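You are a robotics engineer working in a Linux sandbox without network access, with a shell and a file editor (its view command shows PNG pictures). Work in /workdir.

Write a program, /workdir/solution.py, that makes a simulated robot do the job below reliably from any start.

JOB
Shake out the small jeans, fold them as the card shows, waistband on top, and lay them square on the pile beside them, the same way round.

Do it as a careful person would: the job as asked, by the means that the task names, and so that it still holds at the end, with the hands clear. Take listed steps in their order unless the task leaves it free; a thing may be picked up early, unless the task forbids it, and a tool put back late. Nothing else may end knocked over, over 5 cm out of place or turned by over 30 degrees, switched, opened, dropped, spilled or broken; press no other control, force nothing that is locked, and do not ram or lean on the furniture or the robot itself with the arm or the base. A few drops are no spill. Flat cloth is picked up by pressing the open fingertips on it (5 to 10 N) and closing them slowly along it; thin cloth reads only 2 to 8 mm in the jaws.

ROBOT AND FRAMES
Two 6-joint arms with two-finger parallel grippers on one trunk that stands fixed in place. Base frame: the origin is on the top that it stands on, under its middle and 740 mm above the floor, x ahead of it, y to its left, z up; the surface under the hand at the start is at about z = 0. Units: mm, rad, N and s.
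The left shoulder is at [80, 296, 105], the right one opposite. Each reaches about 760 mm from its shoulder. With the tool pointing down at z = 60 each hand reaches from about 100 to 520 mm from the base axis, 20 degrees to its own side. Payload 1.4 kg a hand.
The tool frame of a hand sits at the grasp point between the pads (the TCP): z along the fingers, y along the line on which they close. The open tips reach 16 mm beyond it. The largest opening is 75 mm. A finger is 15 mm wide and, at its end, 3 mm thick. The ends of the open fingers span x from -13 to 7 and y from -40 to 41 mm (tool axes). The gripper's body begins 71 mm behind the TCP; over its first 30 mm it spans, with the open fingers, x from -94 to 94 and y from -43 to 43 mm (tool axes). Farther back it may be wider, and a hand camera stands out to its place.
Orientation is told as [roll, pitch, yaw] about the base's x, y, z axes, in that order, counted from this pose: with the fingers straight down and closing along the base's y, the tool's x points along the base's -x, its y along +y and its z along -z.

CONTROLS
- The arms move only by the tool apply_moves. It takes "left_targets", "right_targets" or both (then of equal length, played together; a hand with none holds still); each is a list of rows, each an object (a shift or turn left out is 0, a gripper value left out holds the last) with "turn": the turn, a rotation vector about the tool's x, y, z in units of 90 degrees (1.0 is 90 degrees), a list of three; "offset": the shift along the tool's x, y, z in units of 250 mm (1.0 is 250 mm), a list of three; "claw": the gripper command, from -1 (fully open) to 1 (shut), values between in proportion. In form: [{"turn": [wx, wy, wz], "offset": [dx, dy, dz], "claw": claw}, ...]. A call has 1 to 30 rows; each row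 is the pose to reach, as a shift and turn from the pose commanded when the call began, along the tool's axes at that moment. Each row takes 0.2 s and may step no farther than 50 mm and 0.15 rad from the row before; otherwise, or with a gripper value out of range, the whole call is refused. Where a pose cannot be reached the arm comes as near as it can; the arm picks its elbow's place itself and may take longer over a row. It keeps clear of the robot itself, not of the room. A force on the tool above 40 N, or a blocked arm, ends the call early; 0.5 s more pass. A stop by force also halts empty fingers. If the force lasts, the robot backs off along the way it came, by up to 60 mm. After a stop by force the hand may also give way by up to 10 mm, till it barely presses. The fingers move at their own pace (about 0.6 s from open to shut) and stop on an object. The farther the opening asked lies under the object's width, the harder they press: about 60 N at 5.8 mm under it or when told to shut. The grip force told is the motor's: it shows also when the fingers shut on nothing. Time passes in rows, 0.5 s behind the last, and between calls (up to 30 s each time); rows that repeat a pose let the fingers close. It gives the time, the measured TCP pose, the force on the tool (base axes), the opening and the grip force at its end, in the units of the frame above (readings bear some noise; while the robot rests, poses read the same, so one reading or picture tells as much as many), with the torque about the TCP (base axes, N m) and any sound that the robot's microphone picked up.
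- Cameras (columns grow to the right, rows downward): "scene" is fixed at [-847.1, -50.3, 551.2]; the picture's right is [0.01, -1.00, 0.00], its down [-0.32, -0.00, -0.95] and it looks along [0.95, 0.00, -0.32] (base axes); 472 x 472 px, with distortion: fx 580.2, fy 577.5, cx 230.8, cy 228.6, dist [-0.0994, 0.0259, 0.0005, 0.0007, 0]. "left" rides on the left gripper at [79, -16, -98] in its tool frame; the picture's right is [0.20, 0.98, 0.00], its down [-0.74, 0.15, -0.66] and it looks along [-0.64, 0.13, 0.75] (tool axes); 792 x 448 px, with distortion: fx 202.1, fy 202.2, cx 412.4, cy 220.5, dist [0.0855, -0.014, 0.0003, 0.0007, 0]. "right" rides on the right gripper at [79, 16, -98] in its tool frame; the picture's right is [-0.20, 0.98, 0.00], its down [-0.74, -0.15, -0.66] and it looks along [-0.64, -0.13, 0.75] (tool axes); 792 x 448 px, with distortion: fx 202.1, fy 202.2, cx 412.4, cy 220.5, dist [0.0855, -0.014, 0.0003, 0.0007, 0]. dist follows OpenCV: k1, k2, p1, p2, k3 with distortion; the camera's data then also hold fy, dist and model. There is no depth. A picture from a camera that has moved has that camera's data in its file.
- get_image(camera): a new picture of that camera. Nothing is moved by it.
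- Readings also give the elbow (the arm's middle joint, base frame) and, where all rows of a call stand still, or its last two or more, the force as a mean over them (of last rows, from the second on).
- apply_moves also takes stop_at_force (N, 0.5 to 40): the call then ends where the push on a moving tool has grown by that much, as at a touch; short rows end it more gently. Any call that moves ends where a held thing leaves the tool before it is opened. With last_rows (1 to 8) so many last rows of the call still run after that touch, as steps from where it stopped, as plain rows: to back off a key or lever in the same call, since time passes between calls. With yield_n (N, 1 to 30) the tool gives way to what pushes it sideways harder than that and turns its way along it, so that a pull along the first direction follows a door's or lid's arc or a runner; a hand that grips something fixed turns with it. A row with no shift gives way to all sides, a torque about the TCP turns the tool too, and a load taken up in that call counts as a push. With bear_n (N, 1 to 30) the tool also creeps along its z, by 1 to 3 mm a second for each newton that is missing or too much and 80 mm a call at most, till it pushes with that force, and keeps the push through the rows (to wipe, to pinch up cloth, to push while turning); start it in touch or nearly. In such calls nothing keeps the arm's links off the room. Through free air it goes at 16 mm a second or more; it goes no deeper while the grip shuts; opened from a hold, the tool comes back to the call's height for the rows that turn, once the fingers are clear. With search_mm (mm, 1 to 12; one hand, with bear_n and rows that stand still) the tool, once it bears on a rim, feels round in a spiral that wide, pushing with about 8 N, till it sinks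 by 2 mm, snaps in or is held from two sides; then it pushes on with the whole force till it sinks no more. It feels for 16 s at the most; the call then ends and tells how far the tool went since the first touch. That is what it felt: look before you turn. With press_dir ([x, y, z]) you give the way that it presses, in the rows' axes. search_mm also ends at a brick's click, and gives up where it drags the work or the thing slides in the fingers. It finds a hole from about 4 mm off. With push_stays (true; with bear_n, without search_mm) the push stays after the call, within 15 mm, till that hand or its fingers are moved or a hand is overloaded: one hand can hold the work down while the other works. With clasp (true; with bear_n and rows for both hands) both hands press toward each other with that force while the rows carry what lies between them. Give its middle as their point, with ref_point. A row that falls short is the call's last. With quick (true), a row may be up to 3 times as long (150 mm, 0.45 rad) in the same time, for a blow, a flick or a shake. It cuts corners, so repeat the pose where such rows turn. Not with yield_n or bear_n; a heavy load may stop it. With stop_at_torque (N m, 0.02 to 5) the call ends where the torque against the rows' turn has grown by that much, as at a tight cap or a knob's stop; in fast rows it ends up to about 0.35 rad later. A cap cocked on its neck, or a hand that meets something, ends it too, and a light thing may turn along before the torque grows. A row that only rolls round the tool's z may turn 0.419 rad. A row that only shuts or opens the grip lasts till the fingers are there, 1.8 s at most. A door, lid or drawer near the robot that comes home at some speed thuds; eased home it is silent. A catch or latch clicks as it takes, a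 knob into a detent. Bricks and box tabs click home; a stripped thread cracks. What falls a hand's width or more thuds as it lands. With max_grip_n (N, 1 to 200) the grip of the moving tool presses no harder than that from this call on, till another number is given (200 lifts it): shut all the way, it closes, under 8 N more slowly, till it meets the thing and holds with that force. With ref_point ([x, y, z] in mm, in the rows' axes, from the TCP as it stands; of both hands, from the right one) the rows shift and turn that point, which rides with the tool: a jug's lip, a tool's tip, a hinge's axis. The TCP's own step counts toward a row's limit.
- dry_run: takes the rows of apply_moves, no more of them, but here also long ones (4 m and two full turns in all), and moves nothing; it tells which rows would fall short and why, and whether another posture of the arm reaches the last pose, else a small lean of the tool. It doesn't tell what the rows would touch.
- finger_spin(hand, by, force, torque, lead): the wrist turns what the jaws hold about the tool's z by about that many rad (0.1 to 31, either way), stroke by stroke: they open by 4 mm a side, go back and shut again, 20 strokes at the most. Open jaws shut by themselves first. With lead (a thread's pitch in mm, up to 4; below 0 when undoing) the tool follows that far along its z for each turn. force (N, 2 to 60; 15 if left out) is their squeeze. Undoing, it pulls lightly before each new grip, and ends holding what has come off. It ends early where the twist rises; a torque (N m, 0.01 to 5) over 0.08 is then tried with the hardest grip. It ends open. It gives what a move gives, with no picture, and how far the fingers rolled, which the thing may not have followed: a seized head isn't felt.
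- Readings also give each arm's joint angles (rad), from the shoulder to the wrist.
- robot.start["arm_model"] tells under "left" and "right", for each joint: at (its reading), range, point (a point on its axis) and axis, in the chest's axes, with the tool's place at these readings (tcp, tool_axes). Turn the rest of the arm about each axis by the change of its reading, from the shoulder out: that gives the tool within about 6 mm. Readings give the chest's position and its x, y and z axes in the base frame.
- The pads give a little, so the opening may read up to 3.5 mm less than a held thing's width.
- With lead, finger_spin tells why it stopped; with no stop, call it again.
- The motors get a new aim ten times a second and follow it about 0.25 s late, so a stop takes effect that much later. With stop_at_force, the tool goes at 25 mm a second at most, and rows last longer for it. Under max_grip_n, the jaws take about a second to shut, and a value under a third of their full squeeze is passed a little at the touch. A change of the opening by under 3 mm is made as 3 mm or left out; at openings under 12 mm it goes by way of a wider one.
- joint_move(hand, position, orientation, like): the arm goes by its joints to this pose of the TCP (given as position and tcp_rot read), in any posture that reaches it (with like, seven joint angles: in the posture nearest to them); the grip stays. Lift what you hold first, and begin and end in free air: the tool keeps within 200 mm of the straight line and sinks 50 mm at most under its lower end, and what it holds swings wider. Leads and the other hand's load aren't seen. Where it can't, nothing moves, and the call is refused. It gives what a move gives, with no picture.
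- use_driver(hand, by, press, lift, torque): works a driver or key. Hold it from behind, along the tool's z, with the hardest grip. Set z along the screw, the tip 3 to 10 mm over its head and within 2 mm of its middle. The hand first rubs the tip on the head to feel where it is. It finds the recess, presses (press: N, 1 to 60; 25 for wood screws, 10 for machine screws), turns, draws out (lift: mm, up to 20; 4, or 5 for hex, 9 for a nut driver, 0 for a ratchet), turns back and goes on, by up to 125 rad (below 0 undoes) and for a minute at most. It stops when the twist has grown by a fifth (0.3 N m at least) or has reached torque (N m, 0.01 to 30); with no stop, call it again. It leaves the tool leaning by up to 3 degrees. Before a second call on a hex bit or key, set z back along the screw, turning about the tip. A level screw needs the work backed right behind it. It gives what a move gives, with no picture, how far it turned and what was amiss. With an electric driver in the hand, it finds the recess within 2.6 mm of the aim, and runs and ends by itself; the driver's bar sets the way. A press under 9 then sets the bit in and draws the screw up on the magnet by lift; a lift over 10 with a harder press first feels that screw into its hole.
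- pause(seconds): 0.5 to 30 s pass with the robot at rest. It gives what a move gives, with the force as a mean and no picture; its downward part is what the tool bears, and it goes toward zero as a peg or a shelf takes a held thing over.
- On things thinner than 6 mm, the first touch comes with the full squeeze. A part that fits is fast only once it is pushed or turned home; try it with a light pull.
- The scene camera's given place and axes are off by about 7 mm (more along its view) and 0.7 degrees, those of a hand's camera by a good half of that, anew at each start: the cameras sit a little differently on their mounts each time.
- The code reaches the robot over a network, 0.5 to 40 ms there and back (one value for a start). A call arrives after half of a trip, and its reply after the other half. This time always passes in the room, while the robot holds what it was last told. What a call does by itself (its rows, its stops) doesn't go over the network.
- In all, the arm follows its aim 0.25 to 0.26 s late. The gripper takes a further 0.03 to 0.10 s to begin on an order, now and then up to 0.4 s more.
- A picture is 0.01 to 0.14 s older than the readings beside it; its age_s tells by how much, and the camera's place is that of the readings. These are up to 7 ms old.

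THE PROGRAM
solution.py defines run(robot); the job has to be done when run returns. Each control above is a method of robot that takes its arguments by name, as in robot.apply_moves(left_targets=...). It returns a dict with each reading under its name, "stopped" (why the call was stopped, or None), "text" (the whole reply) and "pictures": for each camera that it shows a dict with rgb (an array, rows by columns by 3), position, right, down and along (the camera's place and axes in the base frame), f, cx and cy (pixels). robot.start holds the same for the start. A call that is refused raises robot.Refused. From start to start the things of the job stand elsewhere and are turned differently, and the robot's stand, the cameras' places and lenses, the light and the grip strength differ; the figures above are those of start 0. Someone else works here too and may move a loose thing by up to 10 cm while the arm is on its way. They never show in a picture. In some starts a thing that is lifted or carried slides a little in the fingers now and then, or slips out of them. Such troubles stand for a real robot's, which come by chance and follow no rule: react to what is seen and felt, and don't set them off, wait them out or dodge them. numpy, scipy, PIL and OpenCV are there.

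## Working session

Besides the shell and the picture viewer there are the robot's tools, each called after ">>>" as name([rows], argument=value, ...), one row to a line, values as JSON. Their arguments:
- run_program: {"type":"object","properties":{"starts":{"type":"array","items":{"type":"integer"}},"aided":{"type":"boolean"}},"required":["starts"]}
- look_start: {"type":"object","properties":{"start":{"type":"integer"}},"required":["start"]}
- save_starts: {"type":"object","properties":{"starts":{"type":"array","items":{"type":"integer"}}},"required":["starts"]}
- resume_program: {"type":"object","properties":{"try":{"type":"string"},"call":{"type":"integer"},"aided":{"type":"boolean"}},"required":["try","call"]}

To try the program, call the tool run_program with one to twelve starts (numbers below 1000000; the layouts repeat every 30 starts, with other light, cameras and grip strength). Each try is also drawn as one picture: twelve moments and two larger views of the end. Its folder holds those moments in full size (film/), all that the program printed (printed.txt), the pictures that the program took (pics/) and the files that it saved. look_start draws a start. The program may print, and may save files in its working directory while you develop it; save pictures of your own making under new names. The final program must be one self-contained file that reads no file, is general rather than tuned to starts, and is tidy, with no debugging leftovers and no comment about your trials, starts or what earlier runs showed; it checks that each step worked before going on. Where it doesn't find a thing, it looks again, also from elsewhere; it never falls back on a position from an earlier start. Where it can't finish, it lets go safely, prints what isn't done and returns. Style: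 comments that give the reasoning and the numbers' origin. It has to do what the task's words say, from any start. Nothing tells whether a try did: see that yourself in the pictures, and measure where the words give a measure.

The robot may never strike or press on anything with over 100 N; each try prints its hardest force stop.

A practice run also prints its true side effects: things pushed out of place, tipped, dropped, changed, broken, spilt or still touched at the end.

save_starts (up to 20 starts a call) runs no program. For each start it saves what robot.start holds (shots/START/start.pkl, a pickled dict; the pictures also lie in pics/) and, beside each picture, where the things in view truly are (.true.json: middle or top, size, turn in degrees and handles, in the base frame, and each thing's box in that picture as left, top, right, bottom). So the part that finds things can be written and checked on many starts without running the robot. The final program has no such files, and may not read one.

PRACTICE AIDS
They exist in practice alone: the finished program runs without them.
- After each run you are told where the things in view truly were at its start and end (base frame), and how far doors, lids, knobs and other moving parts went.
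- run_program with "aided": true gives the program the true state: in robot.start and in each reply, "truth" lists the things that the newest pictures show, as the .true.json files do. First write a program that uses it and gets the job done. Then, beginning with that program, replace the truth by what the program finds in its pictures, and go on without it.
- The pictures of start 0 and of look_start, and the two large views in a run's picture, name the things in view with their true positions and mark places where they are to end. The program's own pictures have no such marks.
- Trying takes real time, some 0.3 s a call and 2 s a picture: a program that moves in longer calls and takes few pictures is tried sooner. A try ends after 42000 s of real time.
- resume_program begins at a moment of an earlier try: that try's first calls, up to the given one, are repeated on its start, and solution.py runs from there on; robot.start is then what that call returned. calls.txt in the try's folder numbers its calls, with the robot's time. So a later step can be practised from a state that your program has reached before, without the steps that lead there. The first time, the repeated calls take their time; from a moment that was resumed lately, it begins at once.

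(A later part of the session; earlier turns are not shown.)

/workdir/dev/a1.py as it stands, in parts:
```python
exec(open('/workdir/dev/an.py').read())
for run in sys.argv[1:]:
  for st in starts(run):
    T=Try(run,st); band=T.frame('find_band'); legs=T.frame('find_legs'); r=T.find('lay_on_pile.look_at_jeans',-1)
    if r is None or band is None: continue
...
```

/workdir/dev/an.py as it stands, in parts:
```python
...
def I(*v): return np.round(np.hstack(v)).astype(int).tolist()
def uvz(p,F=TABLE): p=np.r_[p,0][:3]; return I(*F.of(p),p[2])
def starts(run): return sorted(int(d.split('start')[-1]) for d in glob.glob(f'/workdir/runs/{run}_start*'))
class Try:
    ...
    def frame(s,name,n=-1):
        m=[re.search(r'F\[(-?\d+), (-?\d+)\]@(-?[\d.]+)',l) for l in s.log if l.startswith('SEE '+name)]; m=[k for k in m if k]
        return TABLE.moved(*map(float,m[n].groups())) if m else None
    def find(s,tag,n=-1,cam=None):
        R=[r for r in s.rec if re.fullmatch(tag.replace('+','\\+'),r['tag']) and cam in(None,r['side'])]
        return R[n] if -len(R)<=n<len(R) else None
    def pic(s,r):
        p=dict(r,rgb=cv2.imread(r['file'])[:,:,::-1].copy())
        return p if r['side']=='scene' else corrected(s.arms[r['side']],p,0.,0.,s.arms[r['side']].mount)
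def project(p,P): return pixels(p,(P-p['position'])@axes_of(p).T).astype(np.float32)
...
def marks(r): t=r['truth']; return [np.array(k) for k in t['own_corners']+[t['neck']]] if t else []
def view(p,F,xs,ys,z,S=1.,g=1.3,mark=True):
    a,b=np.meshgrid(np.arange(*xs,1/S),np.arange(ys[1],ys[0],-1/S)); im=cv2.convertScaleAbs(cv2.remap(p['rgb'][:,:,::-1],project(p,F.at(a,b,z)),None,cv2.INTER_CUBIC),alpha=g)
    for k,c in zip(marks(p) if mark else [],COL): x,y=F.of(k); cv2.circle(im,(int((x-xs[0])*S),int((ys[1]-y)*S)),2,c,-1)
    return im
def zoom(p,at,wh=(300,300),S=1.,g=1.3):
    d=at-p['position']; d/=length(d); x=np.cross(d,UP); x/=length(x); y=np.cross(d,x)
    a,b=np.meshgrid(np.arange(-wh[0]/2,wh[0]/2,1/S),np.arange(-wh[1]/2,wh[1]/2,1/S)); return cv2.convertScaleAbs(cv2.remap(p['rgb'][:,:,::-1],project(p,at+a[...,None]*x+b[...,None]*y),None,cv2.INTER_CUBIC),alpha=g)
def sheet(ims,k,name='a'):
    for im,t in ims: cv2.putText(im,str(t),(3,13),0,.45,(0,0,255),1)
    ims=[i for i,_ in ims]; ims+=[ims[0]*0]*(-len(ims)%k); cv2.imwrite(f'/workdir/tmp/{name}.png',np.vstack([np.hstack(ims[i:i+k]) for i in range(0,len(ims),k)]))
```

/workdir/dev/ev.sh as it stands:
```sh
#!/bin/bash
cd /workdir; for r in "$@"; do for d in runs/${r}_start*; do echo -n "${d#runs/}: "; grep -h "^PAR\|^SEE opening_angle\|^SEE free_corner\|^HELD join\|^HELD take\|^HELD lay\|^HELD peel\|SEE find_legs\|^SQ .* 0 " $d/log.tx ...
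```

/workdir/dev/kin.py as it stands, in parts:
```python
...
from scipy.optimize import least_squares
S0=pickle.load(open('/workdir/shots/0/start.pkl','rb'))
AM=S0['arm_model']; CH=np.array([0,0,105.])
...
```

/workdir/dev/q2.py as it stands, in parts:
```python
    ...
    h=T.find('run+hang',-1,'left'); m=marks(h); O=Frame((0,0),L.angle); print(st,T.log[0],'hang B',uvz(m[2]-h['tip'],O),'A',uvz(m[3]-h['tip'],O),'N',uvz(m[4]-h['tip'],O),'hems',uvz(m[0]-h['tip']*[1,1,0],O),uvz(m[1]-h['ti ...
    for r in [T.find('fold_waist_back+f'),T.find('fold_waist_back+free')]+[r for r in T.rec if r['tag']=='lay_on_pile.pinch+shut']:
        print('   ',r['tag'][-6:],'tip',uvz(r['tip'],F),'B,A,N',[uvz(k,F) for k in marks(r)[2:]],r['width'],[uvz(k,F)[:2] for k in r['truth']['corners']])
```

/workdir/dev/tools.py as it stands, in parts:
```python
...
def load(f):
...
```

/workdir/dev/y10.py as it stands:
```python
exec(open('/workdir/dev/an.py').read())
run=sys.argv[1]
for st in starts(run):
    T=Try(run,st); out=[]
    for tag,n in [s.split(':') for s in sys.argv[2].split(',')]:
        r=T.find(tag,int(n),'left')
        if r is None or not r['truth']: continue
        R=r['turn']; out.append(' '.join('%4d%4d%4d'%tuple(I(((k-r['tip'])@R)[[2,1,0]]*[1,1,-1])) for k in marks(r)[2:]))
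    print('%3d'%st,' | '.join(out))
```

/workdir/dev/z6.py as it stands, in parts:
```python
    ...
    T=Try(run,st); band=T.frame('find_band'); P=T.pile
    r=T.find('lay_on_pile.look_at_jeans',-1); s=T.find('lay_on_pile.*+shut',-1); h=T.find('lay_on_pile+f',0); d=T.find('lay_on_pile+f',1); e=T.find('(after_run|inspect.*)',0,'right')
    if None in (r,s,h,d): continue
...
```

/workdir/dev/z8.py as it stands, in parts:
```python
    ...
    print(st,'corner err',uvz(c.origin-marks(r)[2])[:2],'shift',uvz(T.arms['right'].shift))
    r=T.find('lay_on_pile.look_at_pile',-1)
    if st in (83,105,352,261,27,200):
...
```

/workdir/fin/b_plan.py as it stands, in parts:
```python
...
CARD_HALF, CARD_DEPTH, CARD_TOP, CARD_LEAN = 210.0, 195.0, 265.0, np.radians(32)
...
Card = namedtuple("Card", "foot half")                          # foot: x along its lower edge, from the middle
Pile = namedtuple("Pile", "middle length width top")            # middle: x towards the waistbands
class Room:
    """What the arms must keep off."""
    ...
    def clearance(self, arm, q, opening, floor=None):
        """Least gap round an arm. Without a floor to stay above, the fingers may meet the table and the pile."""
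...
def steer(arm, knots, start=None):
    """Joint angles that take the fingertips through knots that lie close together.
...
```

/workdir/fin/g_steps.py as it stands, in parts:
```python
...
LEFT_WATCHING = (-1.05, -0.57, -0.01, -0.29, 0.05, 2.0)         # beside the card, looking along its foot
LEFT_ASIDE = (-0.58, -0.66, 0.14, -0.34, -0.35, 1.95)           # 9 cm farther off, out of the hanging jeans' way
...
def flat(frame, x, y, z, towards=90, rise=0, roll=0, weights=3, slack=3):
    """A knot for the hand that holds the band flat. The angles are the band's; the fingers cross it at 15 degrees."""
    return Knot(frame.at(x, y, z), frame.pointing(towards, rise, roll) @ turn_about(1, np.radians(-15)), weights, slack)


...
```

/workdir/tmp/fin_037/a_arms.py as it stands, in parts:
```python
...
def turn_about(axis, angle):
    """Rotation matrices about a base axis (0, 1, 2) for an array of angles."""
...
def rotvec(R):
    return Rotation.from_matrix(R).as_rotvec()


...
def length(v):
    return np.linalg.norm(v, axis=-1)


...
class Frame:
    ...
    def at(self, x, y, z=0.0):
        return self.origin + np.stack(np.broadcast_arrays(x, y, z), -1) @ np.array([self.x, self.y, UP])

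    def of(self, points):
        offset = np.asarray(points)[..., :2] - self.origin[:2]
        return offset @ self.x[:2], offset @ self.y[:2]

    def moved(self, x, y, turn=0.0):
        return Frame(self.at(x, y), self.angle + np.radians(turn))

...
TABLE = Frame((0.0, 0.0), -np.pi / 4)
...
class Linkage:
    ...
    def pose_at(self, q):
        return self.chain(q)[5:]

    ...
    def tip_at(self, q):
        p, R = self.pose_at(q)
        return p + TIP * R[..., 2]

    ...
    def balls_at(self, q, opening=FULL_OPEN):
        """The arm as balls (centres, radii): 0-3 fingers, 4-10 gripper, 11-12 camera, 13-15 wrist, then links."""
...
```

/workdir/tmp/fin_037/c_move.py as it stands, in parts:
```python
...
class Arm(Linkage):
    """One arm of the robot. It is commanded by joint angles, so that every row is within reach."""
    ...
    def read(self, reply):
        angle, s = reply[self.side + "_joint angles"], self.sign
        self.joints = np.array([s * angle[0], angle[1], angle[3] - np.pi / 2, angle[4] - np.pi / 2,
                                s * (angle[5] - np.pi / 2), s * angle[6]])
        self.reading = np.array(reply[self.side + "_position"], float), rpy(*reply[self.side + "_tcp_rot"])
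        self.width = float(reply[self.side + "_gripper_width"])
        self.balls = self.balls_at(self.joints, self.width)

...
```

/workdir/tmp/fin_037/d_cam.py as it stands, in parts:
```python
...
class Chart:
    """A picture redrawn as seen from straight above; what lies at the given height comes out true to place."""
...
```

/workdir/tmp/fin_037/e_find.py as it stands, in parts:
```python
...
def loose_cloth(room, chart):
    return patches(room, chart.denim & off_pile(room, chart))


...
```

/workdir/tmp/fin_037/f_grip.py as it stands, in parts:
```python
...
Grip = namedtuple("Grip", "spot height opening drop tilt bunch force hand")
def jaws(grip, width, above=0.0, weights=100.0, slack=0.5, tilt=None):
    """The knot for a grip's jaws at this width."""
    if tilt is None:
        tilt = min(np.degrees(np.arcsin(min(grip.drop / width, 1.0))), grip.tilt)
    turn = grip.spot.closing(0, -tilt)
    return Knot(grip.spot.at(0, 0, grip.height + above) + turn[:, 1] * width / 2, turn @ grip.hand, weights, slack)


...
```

```bash
cd /workdir; cat > dev/a2.py <<'E'
exec(open('/workdir/dev/an.py').read())
for st in starts('036'):
    T=Try('036',st); R=[r for r in T.rec if r['tag'].startswith(('after_run','smooth')) and r['truth']]
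    print(st,' | '.join('%d B%d A%d n%d c%d'%(r['truth']['top_z'],marks(r)[2][2],marks(r)[3][2],marks(r)[4][2],r['truth']['centre'][2]) for r in R[:1]+R[2:-2]))
E
python3 dev/a2.py; cat > dev/a3.py <<'E'
exec(open('/workdir/dev/an.py').read())
ims=[]
for st in sys.argv[2:]:
    T=Try(sys.argv[1],st)
    for tag,n in (('fold_waist_back.*+free',-1),('lay_on_pile.*+free',-1)):
        r=T.find(tag,n); ims.append((zoom(T.pic(r),np.array(r['truth']['centre']),(400,240),.9),st))
    r=T.find('lay_on_pile.pinch',-1); ims.append((zoom(T.pic(r),np.array(r['truth']['centre']),(400,240),.9),st))
    r=T.find('inspect.*',-1); ims.append((zoom(T.pic(r),np.array(r['truth']['centre']),(400,240),.9),st))
sheet(ims,4)
E
python3 dev/a3.py 037 32 282 352 210
```

```text
27 136 B126 A109 n110 c95 | 135 B126 A109 n111 c95 | 135 B126 A109 n111 c94 | 135 B125 A111 n110 c93 | 135 B125 A111 n100 c93 | 134 B119 A103 n102 c93
32 128 B112 A101 n91 c93 | 128 B112 A101 n91 c93 | 121 B112 A101 n94 c93 | 121 B113 A101 n94 c93 | 122 B113 A101 n92 c92 | 122 B111 A99 n92 c92
83 131 B118 A108 n103 c95 | 131 B118 A108 n103 c95 | 132 B118 A108 n103 c94 | 132 B118 A108 n102 c94 | 125 B118 A108 n100 c93 | 125 B117 A106 n100 c93
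105 123 B119 A104 n86 c93 | 123 B119 A104 n86 c93 | 123 B119 A104 n87 c93 | 123 B119 A105 n88 c93 | 123 B120 A105 n87 c93 | 123 B119 A103 n87 c92
134 128 B126 A115 n97 c94 | 128 B126 A115 n97 c94 | 128 B126 A116 n98 c93 | 129 B126 A117 n98 c93 | 130 B127 A117 n91 c92 | 124 B123 A110 n92 c92
153 135 B128 A120 n82 c95 | 135 B129 A120 n82 c95 | 135 B129 A120 n82 c94 | 134 B129 A122 n81 c94 | 132 B122 A121 n81 c93 | 132 B122 A114 n81 c93
200 131 B113 A114 n94 c95 | 131 B113 A114 n94 c95 | 131 B113 A114 n94 c95 | 132 B113 A114 n94 c94 | 130 B110 A113 n95 c94 | 130 B110 A113 n95 c94
210 144 B122 A108 n95 c96 | 144 B122 A108 n95 c96 | 143 B122 A108 n95 c95 | 143 B122 A109 n95 c95 | 144 B122 A109 n92 c94 | 144 B116 A109 n92 c94
261 138 B121 A101 n96 c95 | 137 B122 A102 n96 c95 | 137 B124 A102 n96 c95 | 137 B124 A103 n96 c94 | 132 B119 A102 n94 c94 | 132 B116 A101 n94 c93
282 129 B123 A109 n89 c95 | 129 B124 A109 n89 c95 | 130 B127 A110 n91 c95 | 130 B127 A110 n91 c94 | 129 B128 A110 n92 c94 | 129 B128 A110 n92 c93
305 122 B118 A106 n83 c93 | 122 B118 A106 n83 c93 | 122 B120 A107 n84 c93 | 122 B120 A107 n84 c92 | 122 B120 A108 n85 c92 | 122 B120 A107 n85 c92
352 124 B124 A109 n97 c93 | 124 B124 A109 n97 c93 | 124 B124 A108 n98 c93 | 124 B124 A109 n99 c92 | 125 B125 A109 n95 c92 | 123 B123 A106 n95 c92
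```

View /workdir/tmp/a.png

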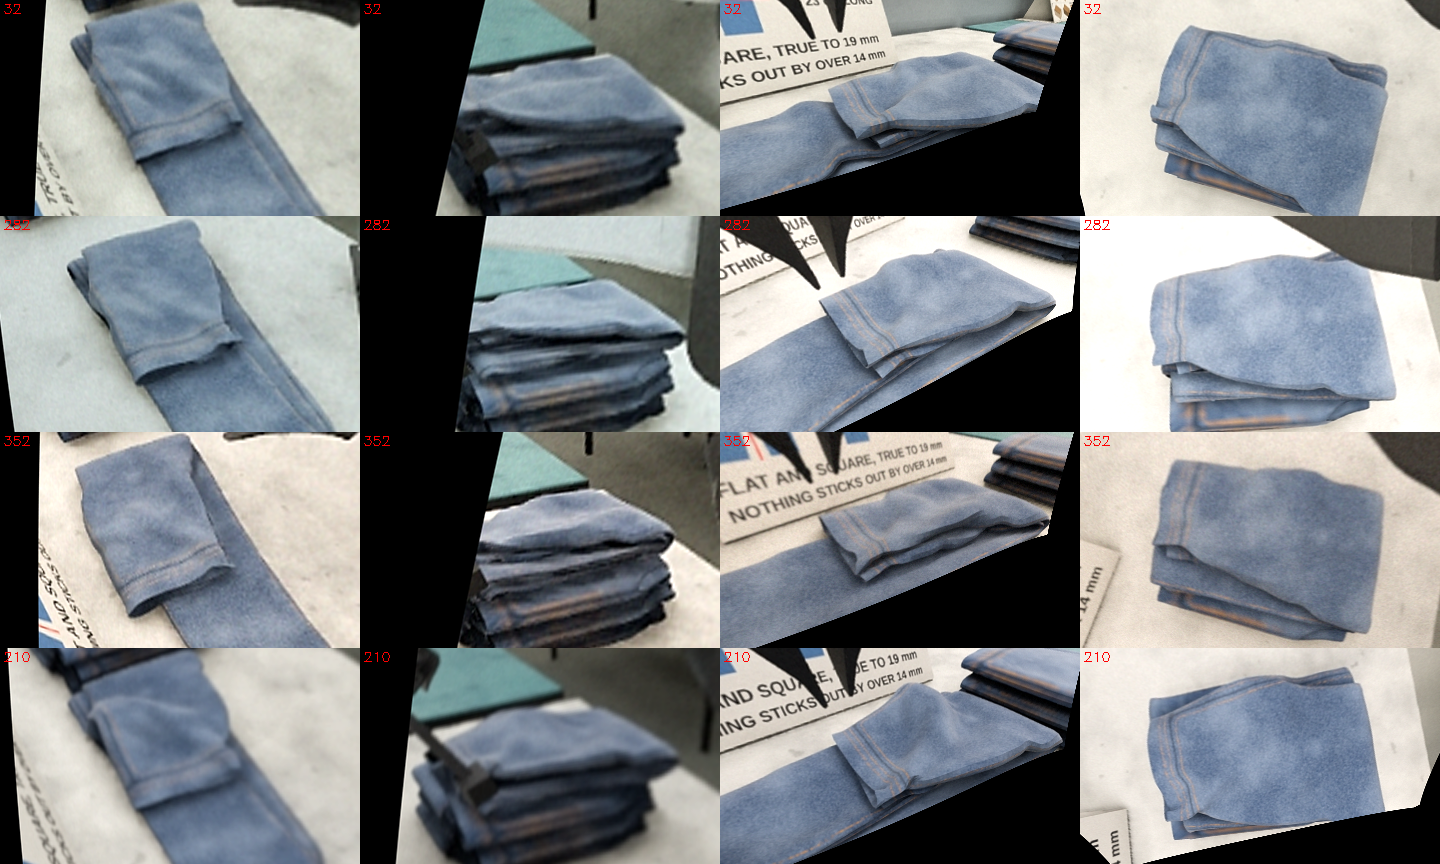

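```bash
cd /workdir; cat > dev/a4.py <<'E'
exec(open('/workdir/dev/an.py').read())
for run in sys.argv[1:]:
  for st in starts(run):
    T=Try(run,st); band=T.frame('find_band'); legs=T.frame('find_legs'); r=T.find('lay_on_pile.look_at_jeans',0)
    if r is None or band is None: continue
    pts=max(loose_cloth(T.room,Chart(T.pic(r),8.)),key=len); x,y=legs.of(pts); e=x.max()
    prof=[I(np.percentile(y[abs(x-m)<4],[0.5,99.5])) for m in (30,150,230,290,350,e-20)]
    f=T.find('fold_waist_back+f',-1)
    print(run,'%3d'%st,'end',I(e),prof,'tip',I(*legs.of(f['tip'])),'B,A,n',[uvz(k,legs) for k in marks(r)[2:]])
E
python3 dev/a4.py 037; python3 - <<'E'
exec(open('/workdir/dev/an.py').read())
ims=[]
for st in (352,32):
    T=Try('037',st); r=T.find('lay_on_pile.look_at_pile',0); ims.append((view(T.pic(r),T.pile.moved(0,0,180),(-165,165),(-140,140),69,1.5,mark=False),st))
r=T.find('survey',0,'right'); c=T.room.card.foot
best=None
for n in range(4):
  for cam in ('left','right'):
    r=T.find('survey',n,cam); p=T.pic(r); x,s=np.meshgrid(np.linspace(-220,220,495),np.linspace(330,-10,420)); uv=project(p,c.at(x,s*np.sin(CARD_LEAN),s*np.cos(CARD_LEAN)))
r=T.find('lay_on_pile.look_at_jeans',0); p=T.pic(r); uv=project(p,c.at(x,s*np.sin(CARD_LEAN),s*np.cos(CARD_LEAN))); ims.append((cv2.remap(p['rgb'][:,:,::-1],uv,None,cv2.INTER_CUBIC),'card'))
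sheet(ims,3)
E
```

```text
037  27 end [423] [[6, 125], [6, 138], [2, 154], [-2, 178], [-7, 178], [-1, 171]] tip [239, 86] B,A,n [[176, 67, 45], [195, 60, 24], [211, 116, 9]]
037  32 end [424] [[0, 125], [-5, 133], [-2, 148], [-4, 159], [-8, 156], [-13, 159]] tip [245, 82] B,A,n [[185, 29, 29], [193, 44, 13], [184, 137, 25]]
037  83 end [432] [[11, 124], [8, 136], [2, 147], [-4, 155], [-13, 161], [-18, 158]] tip [241, 83] B,A,n [[191, 39, 25], [194, 32, 17], [182, 145, 23]]
037 105 end [438] [[6, 113], [3, 119], [3, 152], [4, 158], [-3, 158], [-2, 153]] tip [243, 82] B,A,n [[178, 33, 23], [190, 43, 10], [173, 137, 19]]
037 134 end [414] [[7, 111], [10, 122], [9, 159], [4, 165], [1, 168], [0, 167]] tip [239, 84] B,A,n [[177, 38, 25], [188, 33, 14], [164, 142, 13]]
037 153 end [409] [[5, 121], [-7, 121], [-9, 145], [-20, 156], [-26, 139], [-33, 127]] tip [242, 84] B,A,n [[174, 42, 34], [194, 57, 11], [216, 139, 6]]
037 200 end [421] [[6, 114], [0, 132], [3, 153], [1, 167], [0, 189], [-6, 199]] tip [243, 84] B,A,n [[184, 48, 27], [200, 45, 14], [210, 154, 20]]
037 210 end [390] [[16, 122], [0, 137], [2, 147], [-6, 154], [-6, 161], [-15, 108]] tip [238, 82] B,A,n [[174, 31, 26], [184, 46, 11], [176, 138, 22]]
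037 261 end [418] [[7, 136], [6, 136], [-2, 147], [6, 156], [-12, 146], [-23, 136]] tip [242, 85] B,A,n [[188, 42, 50], [196, 29, 24], [206, 139, 6]]
037 282 end [419] [[14, 131], [-7, 134], [-12, 143], [-22, 141], [-32, 133], [-40, 138]] tip [240, 83] B,A,n [[182, 39, 23], [189, 36, 14], [191, 145, 26]]
037 305 end [419] [[7, 107], [5, 118], [7, 147], [4, 160], [4, 169], [-1, 168]] tip [242, 82] B,A,n [[184, 32, 32], [190, 44, 11], [199, 146, 22]]
037 352 end [414] [[8, 111], [-6, 116], [-3, 153], [-3, 158], [-10, 154], [-8, 147]] tip [241, 83] B,A,n [[181, 46, 24], [186, 54, 11], [183, 156, 16]]
```

View /workdir/tmp/a.png

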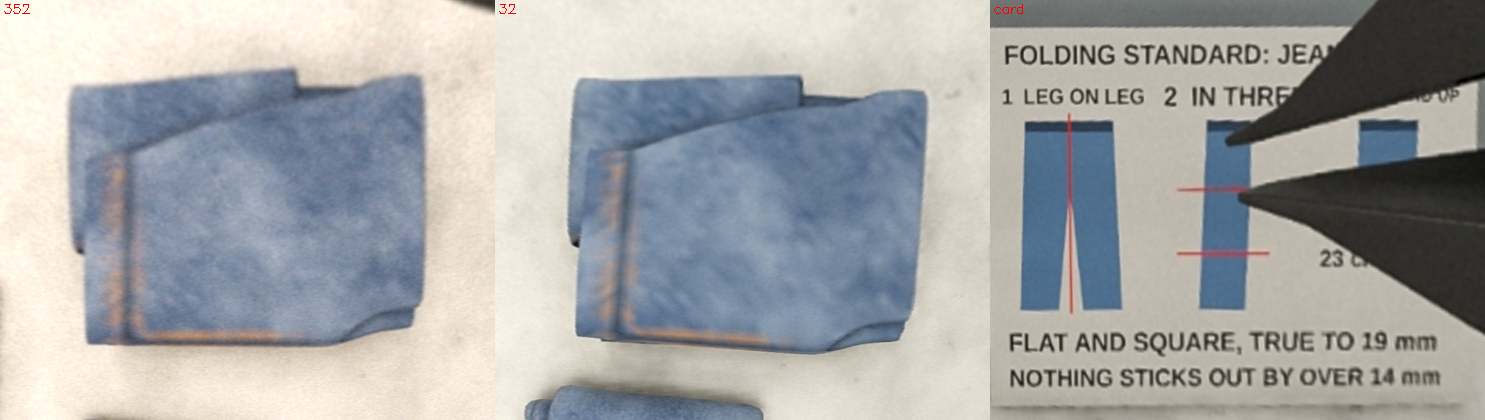

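```bash
cd /workdir; cat dev/fake.py | head -50; cat dev/fakesee.py; cat dev/z7.py | head -30
```

```text
# kinematic stand-in for the robot: checks that the program runs, no cloth
import sys,os,pickle,json,runpy,time,numpy as np
st=int(sys.argv[1]); d=f'/workdir/tmp/fake_start{st}'; os.makedirs(d,exist_ok=True); os.chdir(d)
G={'__name__':'solution'}; src=open('/workdir/solution.py').read().split('# ====')
exec(compile(src[0],'/workdir/solution.py','exec'),G); exec(open('/workdir/dev/fakesee.py').read(),G); exec(compile('\n'*src[0].count('\n')+'#'+src[1],'/workdir/solution.py','exec'),G)
OLD=runpy.run_path('/workdir/dev/base_v1.py')
class Fake:
    class Refused(Exception): pass
    def __init__(s):
        s.start=pickle.load(open(f'/workdir/shots/{st%30}/start.pkl','rb')); T={}
        for c in('scene','left','right'):
            for t in json.load(open(f'/workdir/shots/{st%30}/pics/000_{c}.true.json'))['things']: T[t['name'],t['centre'][2]]=t
        s.start['truth']=list(T.values()); s.s=dict(s.start)
    def apply_moves(s,quick=False,**k):
        s.s=dict(s.s); txt=''
        for side in('left','right'):
            rows=k.get(side+'_targets')
            if not rows: continue
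            p0=np.array(s.s[side+'_position']); R0=G['rpy'](*s.s[side+'_tcp_rot'])
            pp,RR=p0,R0; assert len(rows)<=30
            for i,r in enumerate(rows):
                p=p0+R0@np.array(r['offset'])*250; R=R0@G['rotmat'](np.array(r['turn'])*np.pi/2); q,m=OLD['ik'](side,p,R)
                if m<-0.02: txt+=f' reach {side} {i} {m:.2f}'
                k3=3 if quick else 1
                assert np.linalg.norm(p-pp)<=50*k3 and np.linalg.norm(G['rotvec'](RR.T@R))<=.15*k3,(i,np.linalg.norm(p-pp),np.linalg.norm(G['rotvec'](RR.T@R)))
                pp,RR=p,R
            g=1 if side=='right' else -1
            s.s[side+'_position']=p; s.s[side+'_tcp_rot']=G['Rotation'].from_matrix(R@G['TOOL_DOWN']).as_euler('xyz')
            s.s[side+'_joint angles']=[g*q[0],q[1],0,q[2]+np.pi/2,q[3]+np.pi/2,g*q[4]+np.pi/2,g*q[5]]; s.s[side+'_gripper_width']=max(G['fake_width'](),round(37.5*(1-r['claw'])))
            n=len(rows)
        s.s['t']=round(s.s['t']+n*.2+.5,1); s.s['text']=txt; return s.s
    def get_image(s,camera): return {'pictures':{camera:s.start['pictures'][camera]},'truth':s.start['truth']}
    def pause(s,seconds): return s.s
G['run'](Fake())
def _T(arm,name): return [t for t in arm.robot.start['truth'] if t['name']==name][-1]
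def calibrate(arm,pics,known=()): return pics
def find_card(pics): c=_T(ARMS['right'],'jeans folding card'); return Card(Frame(c['centre'],np.radians(c['yaw'])).moved(0,-96.5),230.)
def _heap():
    t=_T(ARMS['right'],'small jeans'); a0,b0=np.array([241.,-387]),np.array([279.,-27]); a,b=np.array(t['own_corners'][0][:2]),np.array(t['neck'][:2])
    return Frame(b,bearing(b-a)).at(*Frame(b0,bearing(b0-a0)).of(np.load('/workdir/tmp/heap0.npy')))
def cloth_in(room,pics): return [np.array([_T(ARMS['right'],'folded small jeans')['centre']]),_heap()]
def patches(room,denim):
    if 'legs' in STATE: return [STATE['legs'].at(*np.meshgrid(np.arange(0,420,2),np.arange(0,175,2))).reshape(-1,3)]
    return [_heap()]
def pile_top(*a): return 69.
def find_pile(room,pic,near,top): return Pile(Frame(_T(ARMS['right'],'folded small jeans')['centre'],np.pi/4),236,184,69)
def changed(*a): return 0.
def find_corner(points,guess,*a): return guess
def free_corner(*a): return work_axes(a[0]).at(508,46)
def find_legs(room,pic,lane): STATE['legs']=lane.moved(85,-90,-5); return STATE['legs'],140.
def find_band(*a): return STATE['legs'].moved(192,78)
def fake_width(): return 14 if 'legs' in STATE else 7 if 'join' in where() or 'flat' in where() or 'hoist' in where() else 3
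def side_seam(room,pic,guess): return Frame(guess.origin,TABLE.angle+np.radians(155))
exec(open('/workdir/dev/an.py').read())
E={}
for run in sys.argv[1:]:
  for st in starts(run):
    T=Try(run,st); r=T.find('lay_on_pile.look_at_pile',-1); P=T.pile
    if r is None or r['file'] is None: continue
    top=float([l for l in T.log if l.startswith('SEE pile_top')][-1].split()[-1]); pic=T.pic(r); o='%s %4d top %d cam %s'%(run,st,top,I(*P.of(pic['position']),pic['position'][2]))
    for name,hs in (('a',(top,)),('b',(top-8,8)),('c',(61,8))):
        pts=min(patches(T.room,np.all([Chart(pic,h).denim for h in hs],0)),key=lambda p:length(p-P.origin).min())
        m,a,b=box(pts); v=[*P.of(m.origin),(np.degrees(m.angle-P.angle)+90)%180-90,a,b,*P.of(pts.mean(0))]; E.setdefault(name,[]).append(v); o+=' | %3d %3d @%2d %d %d (%3d %3d)'%tuple(I(v))
    print(o)
for k,v in E.items(): print(k,np.mean(v,0),np.std(v,0))
```

```bash
cd /workdir; cat > dev/kit.py <<'E'
exec(open('/workdir/dev/an.py').read())
import time
class Rb: start=pickle.load(open('/workdir/shots/0/start.pkl','rb'))
room=Room(); room.card=Card(TABLE.moved(420,220),230.); room.pile=Pile(TABLE.moved(690,10,90),236,184,69)
L,R=Arm(Rb,room,'left'),Arm(Rb,room,'right'); L.other,R.other=R,L
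def put(a,q): a.aim=a.joints=np.array(q,float); a.balls=a.balls_at(a.aim,14)
put(L,LEFT_ASIDE)
def err(q,k,a=R): return I(length(a.tip_at(q)-k.tip),np.degrees(length(rotvec(a.pose_at(q)[1].T@k.turn))),room.clearance(a,q,12.))
E
python3 - <<'E'
exec(open('/workdir/dev/kit.py').read())
for u in (26,0,-20):
  for v in (130,150,170,190,210):
    o=[]
    for ang in (-6,0):
      F=TABLE.moved(u,v,ang)
      for k in (flat(F,0,0,650,85,9,-45,10),flat(F,0,0,590,85,5,-45)):
        q=steer(R,[k])[0]; o.append(err(q,k)+I(np.degrees(np.arcsin(R.pose_at(q)[1][2,2]))))
    print(u,v,o)
put(L,LEFT_WATCHING)
for ang in (-14,-7,0):
  for u,v in ((300,55),(300,70),(300,85),(300,100),(300,115),(330,70),(330,85),(330,100)):
    spot=TABLE.moved(u,v,ang).moved(35,0,180); o=[]; t=time.time()
    for l in (40,35,30,25,20):
        g=Grip(spot,20,75,12,15,22,9,turn_about(1,-np.radians(l))); k=jaws(g,75); o.append(err(steer(R,[k])[0],k))
    print(ang,u,v,I((u+v)*.7071),o,'%.2f'%(time.time()-t))
E
```

```text
26 130 [[0, 0, 79, 19], [0, 0, 62, 15], [0, 0, 94, 19], [0, 0, 77, 15]]
26 150 [[0, 2, 90, 21], [0, 0, 73, 15], [0, 1, 102, 20], [0, 0, 87, 15]]
26 170 [[0, 3, 100, 23], [0, 0, 85, 15], [0, 2, 110, 22], [0, 0, 98, 15]]
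26 190 [[0, 5, 109, 24], [0, 0, 99, 15], [0, 4, 118, 23], [0, 0, 110, 15]]
26 210 [[0, 7, 118, 26], [0, 0, 107, 15], [0, 6, 127, 25], [0, 0, 113, 15]]
0 130 [[0, 4, 61, 22], [0, 0, 42, 15], [0, 1, 72, 21], [0, 0, 56, 15]]
0 150 [[0, 4, 72, 23], [0, 0, 55, 15], [0, 3, 83, 22], [0, 0, 67, 15]]
0 170 [[0, 6, 82, 25], [0, 0, 68, 15], [0, 4, 96, 24], [0, 0, 79, 15]]
0 190 [[0, 8, 91, 27], [0, 0, 82, 15], [0, 6, 105, 25], [0, 0, 93, 15]]
0 210 [[0, 11, 91, 30], [0, 0, 90, 15], [0, 8, 113, 27], [0, 0, 105, 15]]
-20 130 [[0, 5, 46, 24], [0, 0, 28, 15], [0, 4, 57, 23], [0, 0, 40, 15]]
-20 150 [[0, 7, 58, 26], [0, 0, 42, 15], [0, 5, 70, 24], [0, 0, 53, 15]]
-20 170 [[0, 9, 68, 27], [0, 0, 57, 15], [0, 7, 83, 26], [0, 0, 66, 15]]
-20 190 [[0, 11, 78, 29], [0, 0, 67, 15], [0, 9, 91, 27], [0, 0, 81, 15]]
-20 210 [[0, 13, 90, 31], [0, 1, 76, 17], [0, 11, 98, 29], [0, 0, 91, 15]]
-14 300 55 [251] [[0, 13, 6], [0, 11, 6], [0, 9, 6], [0, 6, 7], [0, 2, 7]] 0.26
-14 300 70 [262] [[0, 6, 6], [0, 5, 7], [0, 2, 7], [0, 0, 8], [0, 0, 14]] 0.27
-14 300 85 [272] [[0, 0, 10], [0, 0, 12], [0, 0, 15], [0, 0, 19], [0, 0, 24]] 0.25
-14 300 100 [283] [[0, 0, 20], [0, 0, 22], [0, 0, 25], [0, 0, 29], [0, 0, 36]] 0.27
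-14 300 115 [293] [[0, 0, 24], [0, 0, 33], [0, 0, 37], [0, 0, 42], [0, 0, 48]] 0.28
-14 330 70 [283] [[0, 0, 20], [0, 0, 22], [0, 0, 25], [0, 0, 29], [0, 0, 34]] 0.26
-14 330 85 [293] [[0, 0, 24], [0, 0, 33], [0, 0, 36], [0, 0, 40], [0, 0, 45]] 0.27
-14 330 100 [304] [[0, 0, 24], [0, 0, 37], [0, 0, 46], [0, 0, 50], [0, 0, 55]] 0.28
-7 300 55 [251] [[0, 7, 6], [0, 6, 7], [0, 4, 7], [0, 2, 7], [0, 1, 10]] 0.28
-7 300 70 [262] [[0, 1, 7], [0, 0, 9], [0, 0, 11], [0, 0, 14], [0, 0, 19]] 0.27
-7 300 85 [272] [[0, 0, 17], [0, 0, 19], [0, 0, 21], [0, 0, 24], [0, 0, 29]] 0.26
-7 300 100 [283] [[0, 0, 24], [0, 0, 29], [0, 0, 32], [0, 0, 35], [0, 0, 40]] 0.28
-7 300 115 [293] [[0, 0, 24], [0, 0, 37], [0, 0, 42], [0, 0, 46], [0, 0, 51]] 0.28
-7 330 70 [283] [[0, 0, 24], [0, 0, 29], [0, 0, 32], [0, 0, 35], [0, 0, 39]] 0.28
-7 330 85 [293] [[0, 0, 24], [0, 0, 37], [0, 0, 42], [0, 0, 46], [0, 0, 50]] 0.28
-7 330 100 [304] [[0, 0, 24], [0, 0, 37], [0, 0, 49], [0, 0, 56], [0, 0, 61]] 0.29
0 300 55 [251] [[0, 1, 7], [0, 1, 7], [0, 0, 9], [0, 0, 12], [0, 0, 16]] 0.27
0 300 70 [262] [[0, 0, 16], [0, 0, 17], [0, 0, 19], [0, 0, 22], [0, 0, 26]] 0.29
0 300 85 [272] [[0, 0, 24], [0, 0, 28], [0, 0, 30], [0, 0, 32], [0, 0, 36]] 0.29
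0 300 100 [283] [[0, 0, 24], [0, 0, 37], [0, 0, 40], [0, 0, 43], [0, 0, 47]] 0.29
0 300 115 [293] [[0, 0, 24], [0, 0, 37], [0, 0, 49], [0, 0, 54], [0, 0, 57]] 0.29
0 330 70 [283] [[0, 0, 24], [0, 0, 36], [0, 0, 35], [0, 0, 36], [0, 0, 39]] 0.28
0 330 85 [293] [[0, 0, 24], [0, 0, 37], [0, 0, 48], [0, 0, 49], [0, 0, 53]] 0.28
0 330 100 [304] [[0, 0, 24], [0, 0, 37], [0, 0, 49], [0, 0, 60], [0, 0, 67]] 0.30
```

```bash
cd /workdir; python3 - <<'E'
exec(open('/workdir/dev/an.py').read())
for run in ('030','031','033','034','036','037','038'):
  for st in starts(run):
    T=Try(run,st); band=T.frame('find_band')
    if band is None or band.origin[0]>292: continue
    s=T.find('lay_on_pile.*+shut',0)
    print(run,st,uvz(band.origin)[:2],'x',I(band.origin[0]),'ang %.0f'%((np.degrees(band.angle-TABLE.angle)+180)%360-180),'lean',s and I(np.degrees(np.arcsin(abs(s['turn'][2,0]))),s['width']),[l[7:30]+l[l.index(' w '):][:150] for l in T.log if 'lay_on_pile' in l and 'reach' in l][:2])
E
```

```text
Traceback (most recent call last):
  File "<stdin>", line 7, in <module>
KeyError: 'turn'
```

```bash
cd /workdir; python3 - <<'E'
exec(open('/workdir/dev/an.py').read())
for run in ('033','034','036','037','038'):
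  for st in starts(run):
    T=Try(run,st); band=T.frame('find_band')
    if band is None or band.origin[0]>292: continue
    s=T.find('lay_on_pile.*+shut',0)
    print(run,st,uvz(band.origin)[:2],'x',I(band.origin[0]),'ang %.0f'%((np.degrees(band.angle-TABLE.angle)+180)%360-180),'lean',s and 'turn' in s and I(np.degrees(np.arcsin(abs(s['turn'][2,0]))),s['width']),[l[7:30]+l[l.index(' w '):][:150] for l in T.log if 'lay_on_pile' in l and 'reach' in l][:2])
E
grep "lay_on_pile\|find_band" runs/033_start200/log.txt | cut -c1-260 | tail -8
```

```text
033 200 [295, 94] x [275] ang -13 lean None ["lay_on_pile.touch_down  w 74.7  right hand out of reach, approached as far as the arm can: row 4 (row 4: the arm would meet the robot's body; short by 4.0 mm and 0.017 rad)"]
034 261 [293, 103] x [280] ang -13 lean [39, 10] []
036 105 [302, 72] x [264] ang -17 lean [19, 12] []
036 200 [317, 94] x [291] ang -7 lean [38, 9] []
036 282 [297, 105] x [284] ang -9 lean [28, 11] []
036 305 [301, 91] x [277] ang -11 lean [22, 12] []
036 352 [306, 86] x [277] ang -16 lean [20, 11] []
037 83 [303, 56] x [254] ang -14 lean [19, 12] []
037 153 [325, 57] x [270] ang -15 lean [19, 14] []
037 261 [311, 50] x [255] ang -9 lean [19, 10] []
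037 282 [299, 71] x [262] ang -15 lean [19, 11] []
037 352 [302, 107] x [289] ang -11 lean [31, 12] []
038 32 [502, -95] x [288] ang 109 lean None []
038 105 [297, 57] x [250] ang -18 lean [19, 12] []
038 153 [301, 85] x [273] ang -23 lean [19, 13] []
038 210 [284, 24] x [218] ang -7 lean [14, 7] ["lay_on_pile.touch_down  w 74.8  right hand out of reach, approached as far as the arm can: row 3 (row 3: the arm would meet the robot's body; short by 3.0 mm and 0.017 rad)", "lay_on_pile.stroke r 11 w 65.0  right hand out of reach, approached as far as the arm can: row 1 (row 1: the arm would meet the robot's body; short by 3.0 mm and 0.017 rad)"]
SEE find_band F[295, 94]@347
  plan lay_on_pile.pinch gap [13] tip [0, 0, 0, 0, 0, 0, 0, 0, 0, 0, 0, 0, 0, 0, 0, 0, 0] turn ['4/1/4', '1/1/1', '1/1/1', '1/0/1', '1/2/2', '3/3/3', '0/6/6', '10/1/10', '14/3/14', '5/2/4', '2/1/2', '7/1/7', '11/4/12', '13/4/13', '15/3/15', '19/6/20', '24/10/2
  move lay_on_pile.pinch r 10 t 167.0 cpu 2.0 wall 1175 tip [291, 96, 99] err [0, 1, 0] F [1, 0, 1] w 13.9 
PIC 49 lay_on_pile.pinch right tip [291, 96, 99] w 13.9 [[78, 78, 11], [165, 202, 12], [272, 57, 31], [289, 62, 13], [315, 153, 24]] top 63.0
  move lay_on_pile.pinch r 3 t 168.2 cpu 0.1 wall 1176 tip [291, 96, 38] err [0, 1, 2] F [0, 0, 1] w 75.0 
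  move lay_on_pile.touch_down r 4 t 169.7 cpu 0.0 wall 1187 tip [289, 93, 14] err [1, 33, 27] F [0, -2, 9] w 74.7  right hand out of reach, approached as far as the arm can: row 4 (row 4: the arm would meet the robot's body; short by 4.0 mm and 0.017 rad)
    lay_on_pile(right, legs)
  File "solution.py", line 1231, in lay_on_pile
```

```bash
cd /workdir; bash dev/ev.sh 037 | cut -c1-260; python3 - <<'E'
exec(open('/workdir/dev/an.py').read())
ims=[]
for st in starts('036'):
    T=Try('036',st); a,b=T.find('after_run',0,'right'),T.find('after_run',-1,'right')
    print(st,I(np.array(uvz(b['truth']['centre']))-uvz(a['truth']['centre'])),I(length(np.array(a['truth']['corners'])-b['truth']['corners'])))
    if st in (32,83,134,261):
        ims+=[(zoom(T.pic(r),np.array(r['truth']['centre']),(320,220),1.1),st) for r in (a,b,T.find('lay_on_pile.*+free',-1),T.find('after_run+up',-1))]
sheet(ims,4)
E
```

```text
037_start105: PAR H 2 p 6.1 T 4.5 a 96.2  [507, 38] J 7.0 L 4.8 R 5.4 legs (F[127, 73]@-10 116) P 12.8 
037_start134: PAR H 0 p 5.3 T 3.6 a 91.1  [518, 29] J 7.6 L 5.0 R 5.6 legs (F[115, 109]@-8 115) P 10.9 
037_start153: PAR H 2 p 6.6 T 3.0 a 84.9  [500, 36] J 7.2 L 6.0 R 6.2 legs (F[132, -1]@-7 122) P 13.6 
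037_start200: PAR H 0 p 7.4 T 3.1 a 93.4  [521, 33] J 7.4 L 7.8 R 5.9 legs (F[134, 85]@-12 144) P 13.0 
037_start210: PAR H 2 p 4.9 T 3.2 a 98.5  [481, 27] J 7.8 L 5.5 R 4.3 legs (F[170, 21]@-10 209) legs (F[126, 24]@-9 183) legs (F[147, 44]@-11 139) P 12.5 
037_start261: PAR H 0 p 6.0 T 3.0 a 92.7  [496, 31] J 8.0 L 6.2 R 4.5 legs (F[124, -4]@-6 134) P 10.2 
037_start27: PAR H 0 p 5.1 T 2.7 a 94.8  [518, 33] J 7.4 L 5.5 R 6.2 legs (F[126, 46]@-8 136) P 12.5 
037_start282: PAR H 2 p 4.9 T 2.9 a 97.8  [498, 32] J 7.4 L 6.0 R 5.8 legs (F[108, 32]@-9 142) P 11.3 
037_start305: PAR H 0 p 5.3 T 3.1 a 108  [484, 29] J 7.4 L 7.1 R 5.3 legs (F[134, 83]@-11 119) P 12.7 
037_start32: PAR H 2 p 4.8 T 4.8 a 84.5  [513, 36] J 7.7 L 5.8 R 6.7 legs (F[143, 72]@-9 138) P 9.0 P 12.2 
037_start352: PAR H 2 p 5.2 T 3.2 a 88.5  [489, 42] J 6.4 L 5.2 R 5.6 legs (F[112, 61]@-9 118) P 12.0 
037_start83: PAR H 0 p 5.5 T 4.0 a 91  [491, 40] J 6.6 L 6.8 R 4.6 legs (F[101, 21]@-12 133) P 12.1 
27 [0, -2, -2] [7, 9, 5, 2]
32 [0, -2, -1] [2, 4, 5, 2]
83 [-1, -2, -2] [236, 153, 225, 109]
105 [0, -1, -1] [3, 2, 5, 9]
134 [-1, -1, -2] [13, 9, 2, 5]
153 [0, -1, -2] [203, 188, 198, 150]
200 [0, -2, -1] [0, 4, 4, 2]
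210 [1, -1, -2] [1, 2, 4, 5]
261 [-1, -1, -2] [4, 6, 5, 8]
282 [1, 0, -1] [5, 8, 5, 12]
305 [0, 0, -1] [9, 3, 2, 7]
352 [1, -1, -1] [9, 5, 3, 4]
```

View /workdir/tmp/a.png

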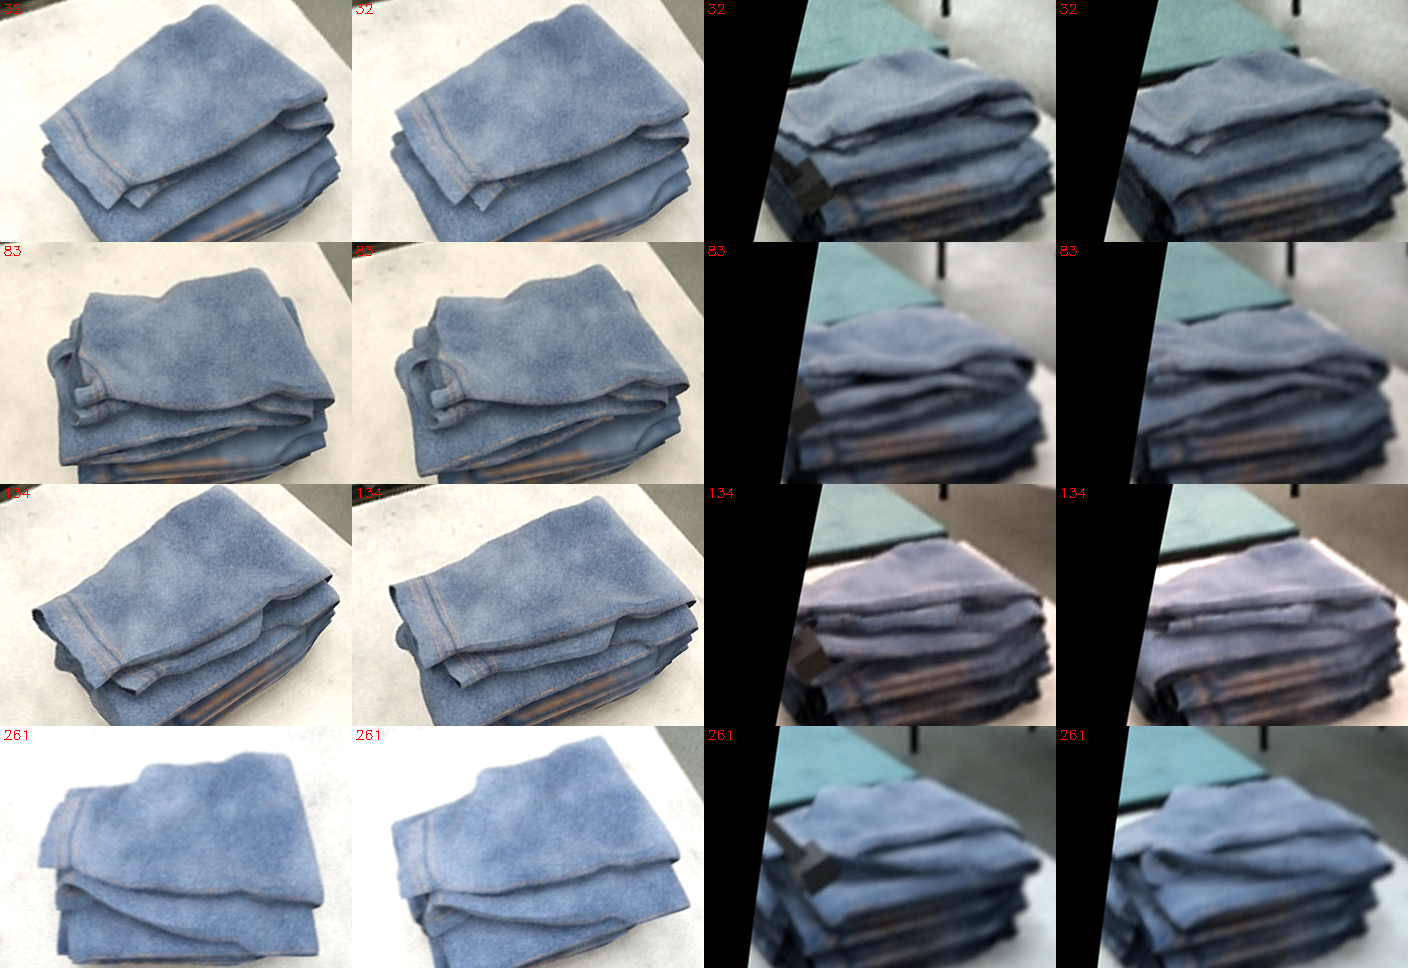

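```bash
cd /workdir; cat dev/z3.py; python3 dev/z3.py 037/32 037/105 037/153 037/210 037/282 038/305; python3 dev/y10.py 037 "grip_flat+f:0,grip_flat+sq:0,grip_flat+sq:1,grip_flat+sq:2,grip_flat+sq:3,draw_out+f:0"
```

```text
exec(open('/workdir/dev/an.py').read())
ims=[]; W=int(os.environ.get('W',215))
for a in sys.argv[1:]:
    T=Try(*a.split('/')); band=MEETING
    R=lambda tag,n:cv2.convertScaleAbs(cv2.imread(T.find(tag,n,'right')['file'])[::-1,::-1][:,150:598],alpha=1.5)
    ims.append((R('grip_flat+sq',1),a+' open'))
    for tag,n in (('f',1),('sq',1),('f',2),('sq',2),('f',3)):
        r=T.find('grip_flat+'+tag,n,'left'); ims.append((zoom(T.pic(r),band.at(30,0,230),(240,240),W/240,1.6),f'L {tag}{n}'))
    r=T.find('draw_out+hang',0,'left'); ims.append((zoom(T.pic(r),r['tip']-200*UP,(600,600),W/600),'hang'))
sheet([(cv2.resize(i,(W,W)),t) for i,t in ims],7)
 27   -2   3   5    1   6  -5   82 -50 -41 |   -2  -1   5    0   1  -4   81 -60 -45 |   -1 -14   7    3   4   8  105 -26 -12 |  -30   1  63  -18  17  55   74 -35  43 |  -27  -2  63  -15  21  52   76 -30  35 |  -32  26  85  -30  45  65   -6 106  34
 32  -10  -3  14   13   2   2   71 -48 -38 |  -10  -3  15   13   0   1   71 -50 -43 |  -10 -12  13   15   3   8   95 -20 -19 |  -37  -3  72  -12   6  60   64 -31  40 |  -37  -3  70  -11  10  59   60 -38  35 |  -35  11  78  -12  25  66   20  74  38
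 83   -1  -6   7   -2  -3   5   73 -51 -44 |   -2  -6   6   -3  -4   6   68 -62 -52 |    1 -13  -2    4  14   3   99 -23 -38 |  -28  -3  56  -27   2  55   69 -36  22 |  -28  -2  55  -26   3  55   71 -25  24 |  -28  16  68  -25  22  65   55  59  40
105  -13  -4  12    0  -1   7   27 -78 -31 |  -13  -4  11    1   0   6   56 -59 -23 |  -15 -17   2    2   1   4   78 -29  -6 |  -44  -3  61  -23   7  57   49 -29  51 |  -44  -3  59  -23   6  54   45 -45  42 |  -46  17  75  -23  21  70  -52 -18  -3
134   -8  -2   9   -5   1   6   78 -56  -6 |   -8  -1   9   -4   1   6   78 -59 -10 |   -9 -13   6   -6   4   7   93 -24   9 |  -36   0  61  -32   9  58   64 -25  64 |  -35   0  61  -32   9  58   64 -32  52 |  -35  10  74  -32  20  68  -36 -33  -7
153   -5  -1  12   14  -1   7   39 -75 -60 |   -5  -1  12   13  -1   6   72 -49 -62 |   -5 -17  13   15  -2  16   99 -22 -29 |  -32  -1  72   -9   8  69   69 -34  26 |  -32  -2  72   -9  16  65   63 -34  23 |  -33  20  83  -26  45  66   16  82  14
200   -3  -1   7   13   3  -1   72 -53 -59 |   -3   0   7   13   3  -2   75 -51 -67 |   -6 -11   3   14   7   3  100 -13 -44 |  -32  -2  57  -12   7  50   72 -28   8 |  -32  -3  56  -12   7  49   68 -25   5 |  -33  16  66  -14  23  57   33  73  33
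210  -11  -6  15   11  -3   8   53 -69 -38 |  -11  -5  14   10  -3   8   67 -57 -39 |   -8 -19   8   12   2   8   95 -22 -20 |  -35  -3  69  -14   4  62   64 -30  38 |  -35  -3  68  -14   6  60   60 -34  34 |  -33  14  78  -14  26  69   35  65  36
261   -2   5   5    5   9  11   58 -61 -51 |   -2  -1   9    5   2  15   79 -56 -54 |   -3 -13  11    6  -3  23  105 -25 -22 |  -31  -6  65  -19  11  76   78 -33  35 |  -30  -5  64  -17  15  74   72 -31  34 |  -30  10  82  -32  40  78   11  91  25
282    3   0  10    2   3   8   44 -65 -58 |    3   1   9    2   3   8   68 -51 -59 |    3  -4  11    3  15  13   97 -13 -36 |  -22   2  66  -25  10  62   67 -27  18 |  -21   2  65  -25  11  61   68 -20  17 |  -25  13  77  -28  23  72   44  67  29
305   -9   7  12   15  11  10   61 -53 -52 |   -9   8  12   15  11  10   73 -42 -58 |   -6 -16   8   11   8  18   94 -12 -34 |  -36   0  66  -13  16  65   65 -25  19 |  -37   1  65  -13  18  63   64 -20  17 |  -46   8  81  -24  28  78   27  72  38
352   -3  -9   9   15  -7   3   68 -72 -48 |   -3  -9   8   14  -8   2   78 -67 -54 |   -1 -14   4   15  -1   5  105 -26 -28 |  -29  -8  60  -11   3  54   74 -38  28 |  -29  -9  59  -12   5  52   69 -42  24 |  -26  20  72  -10  32  62   19  85  22
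```

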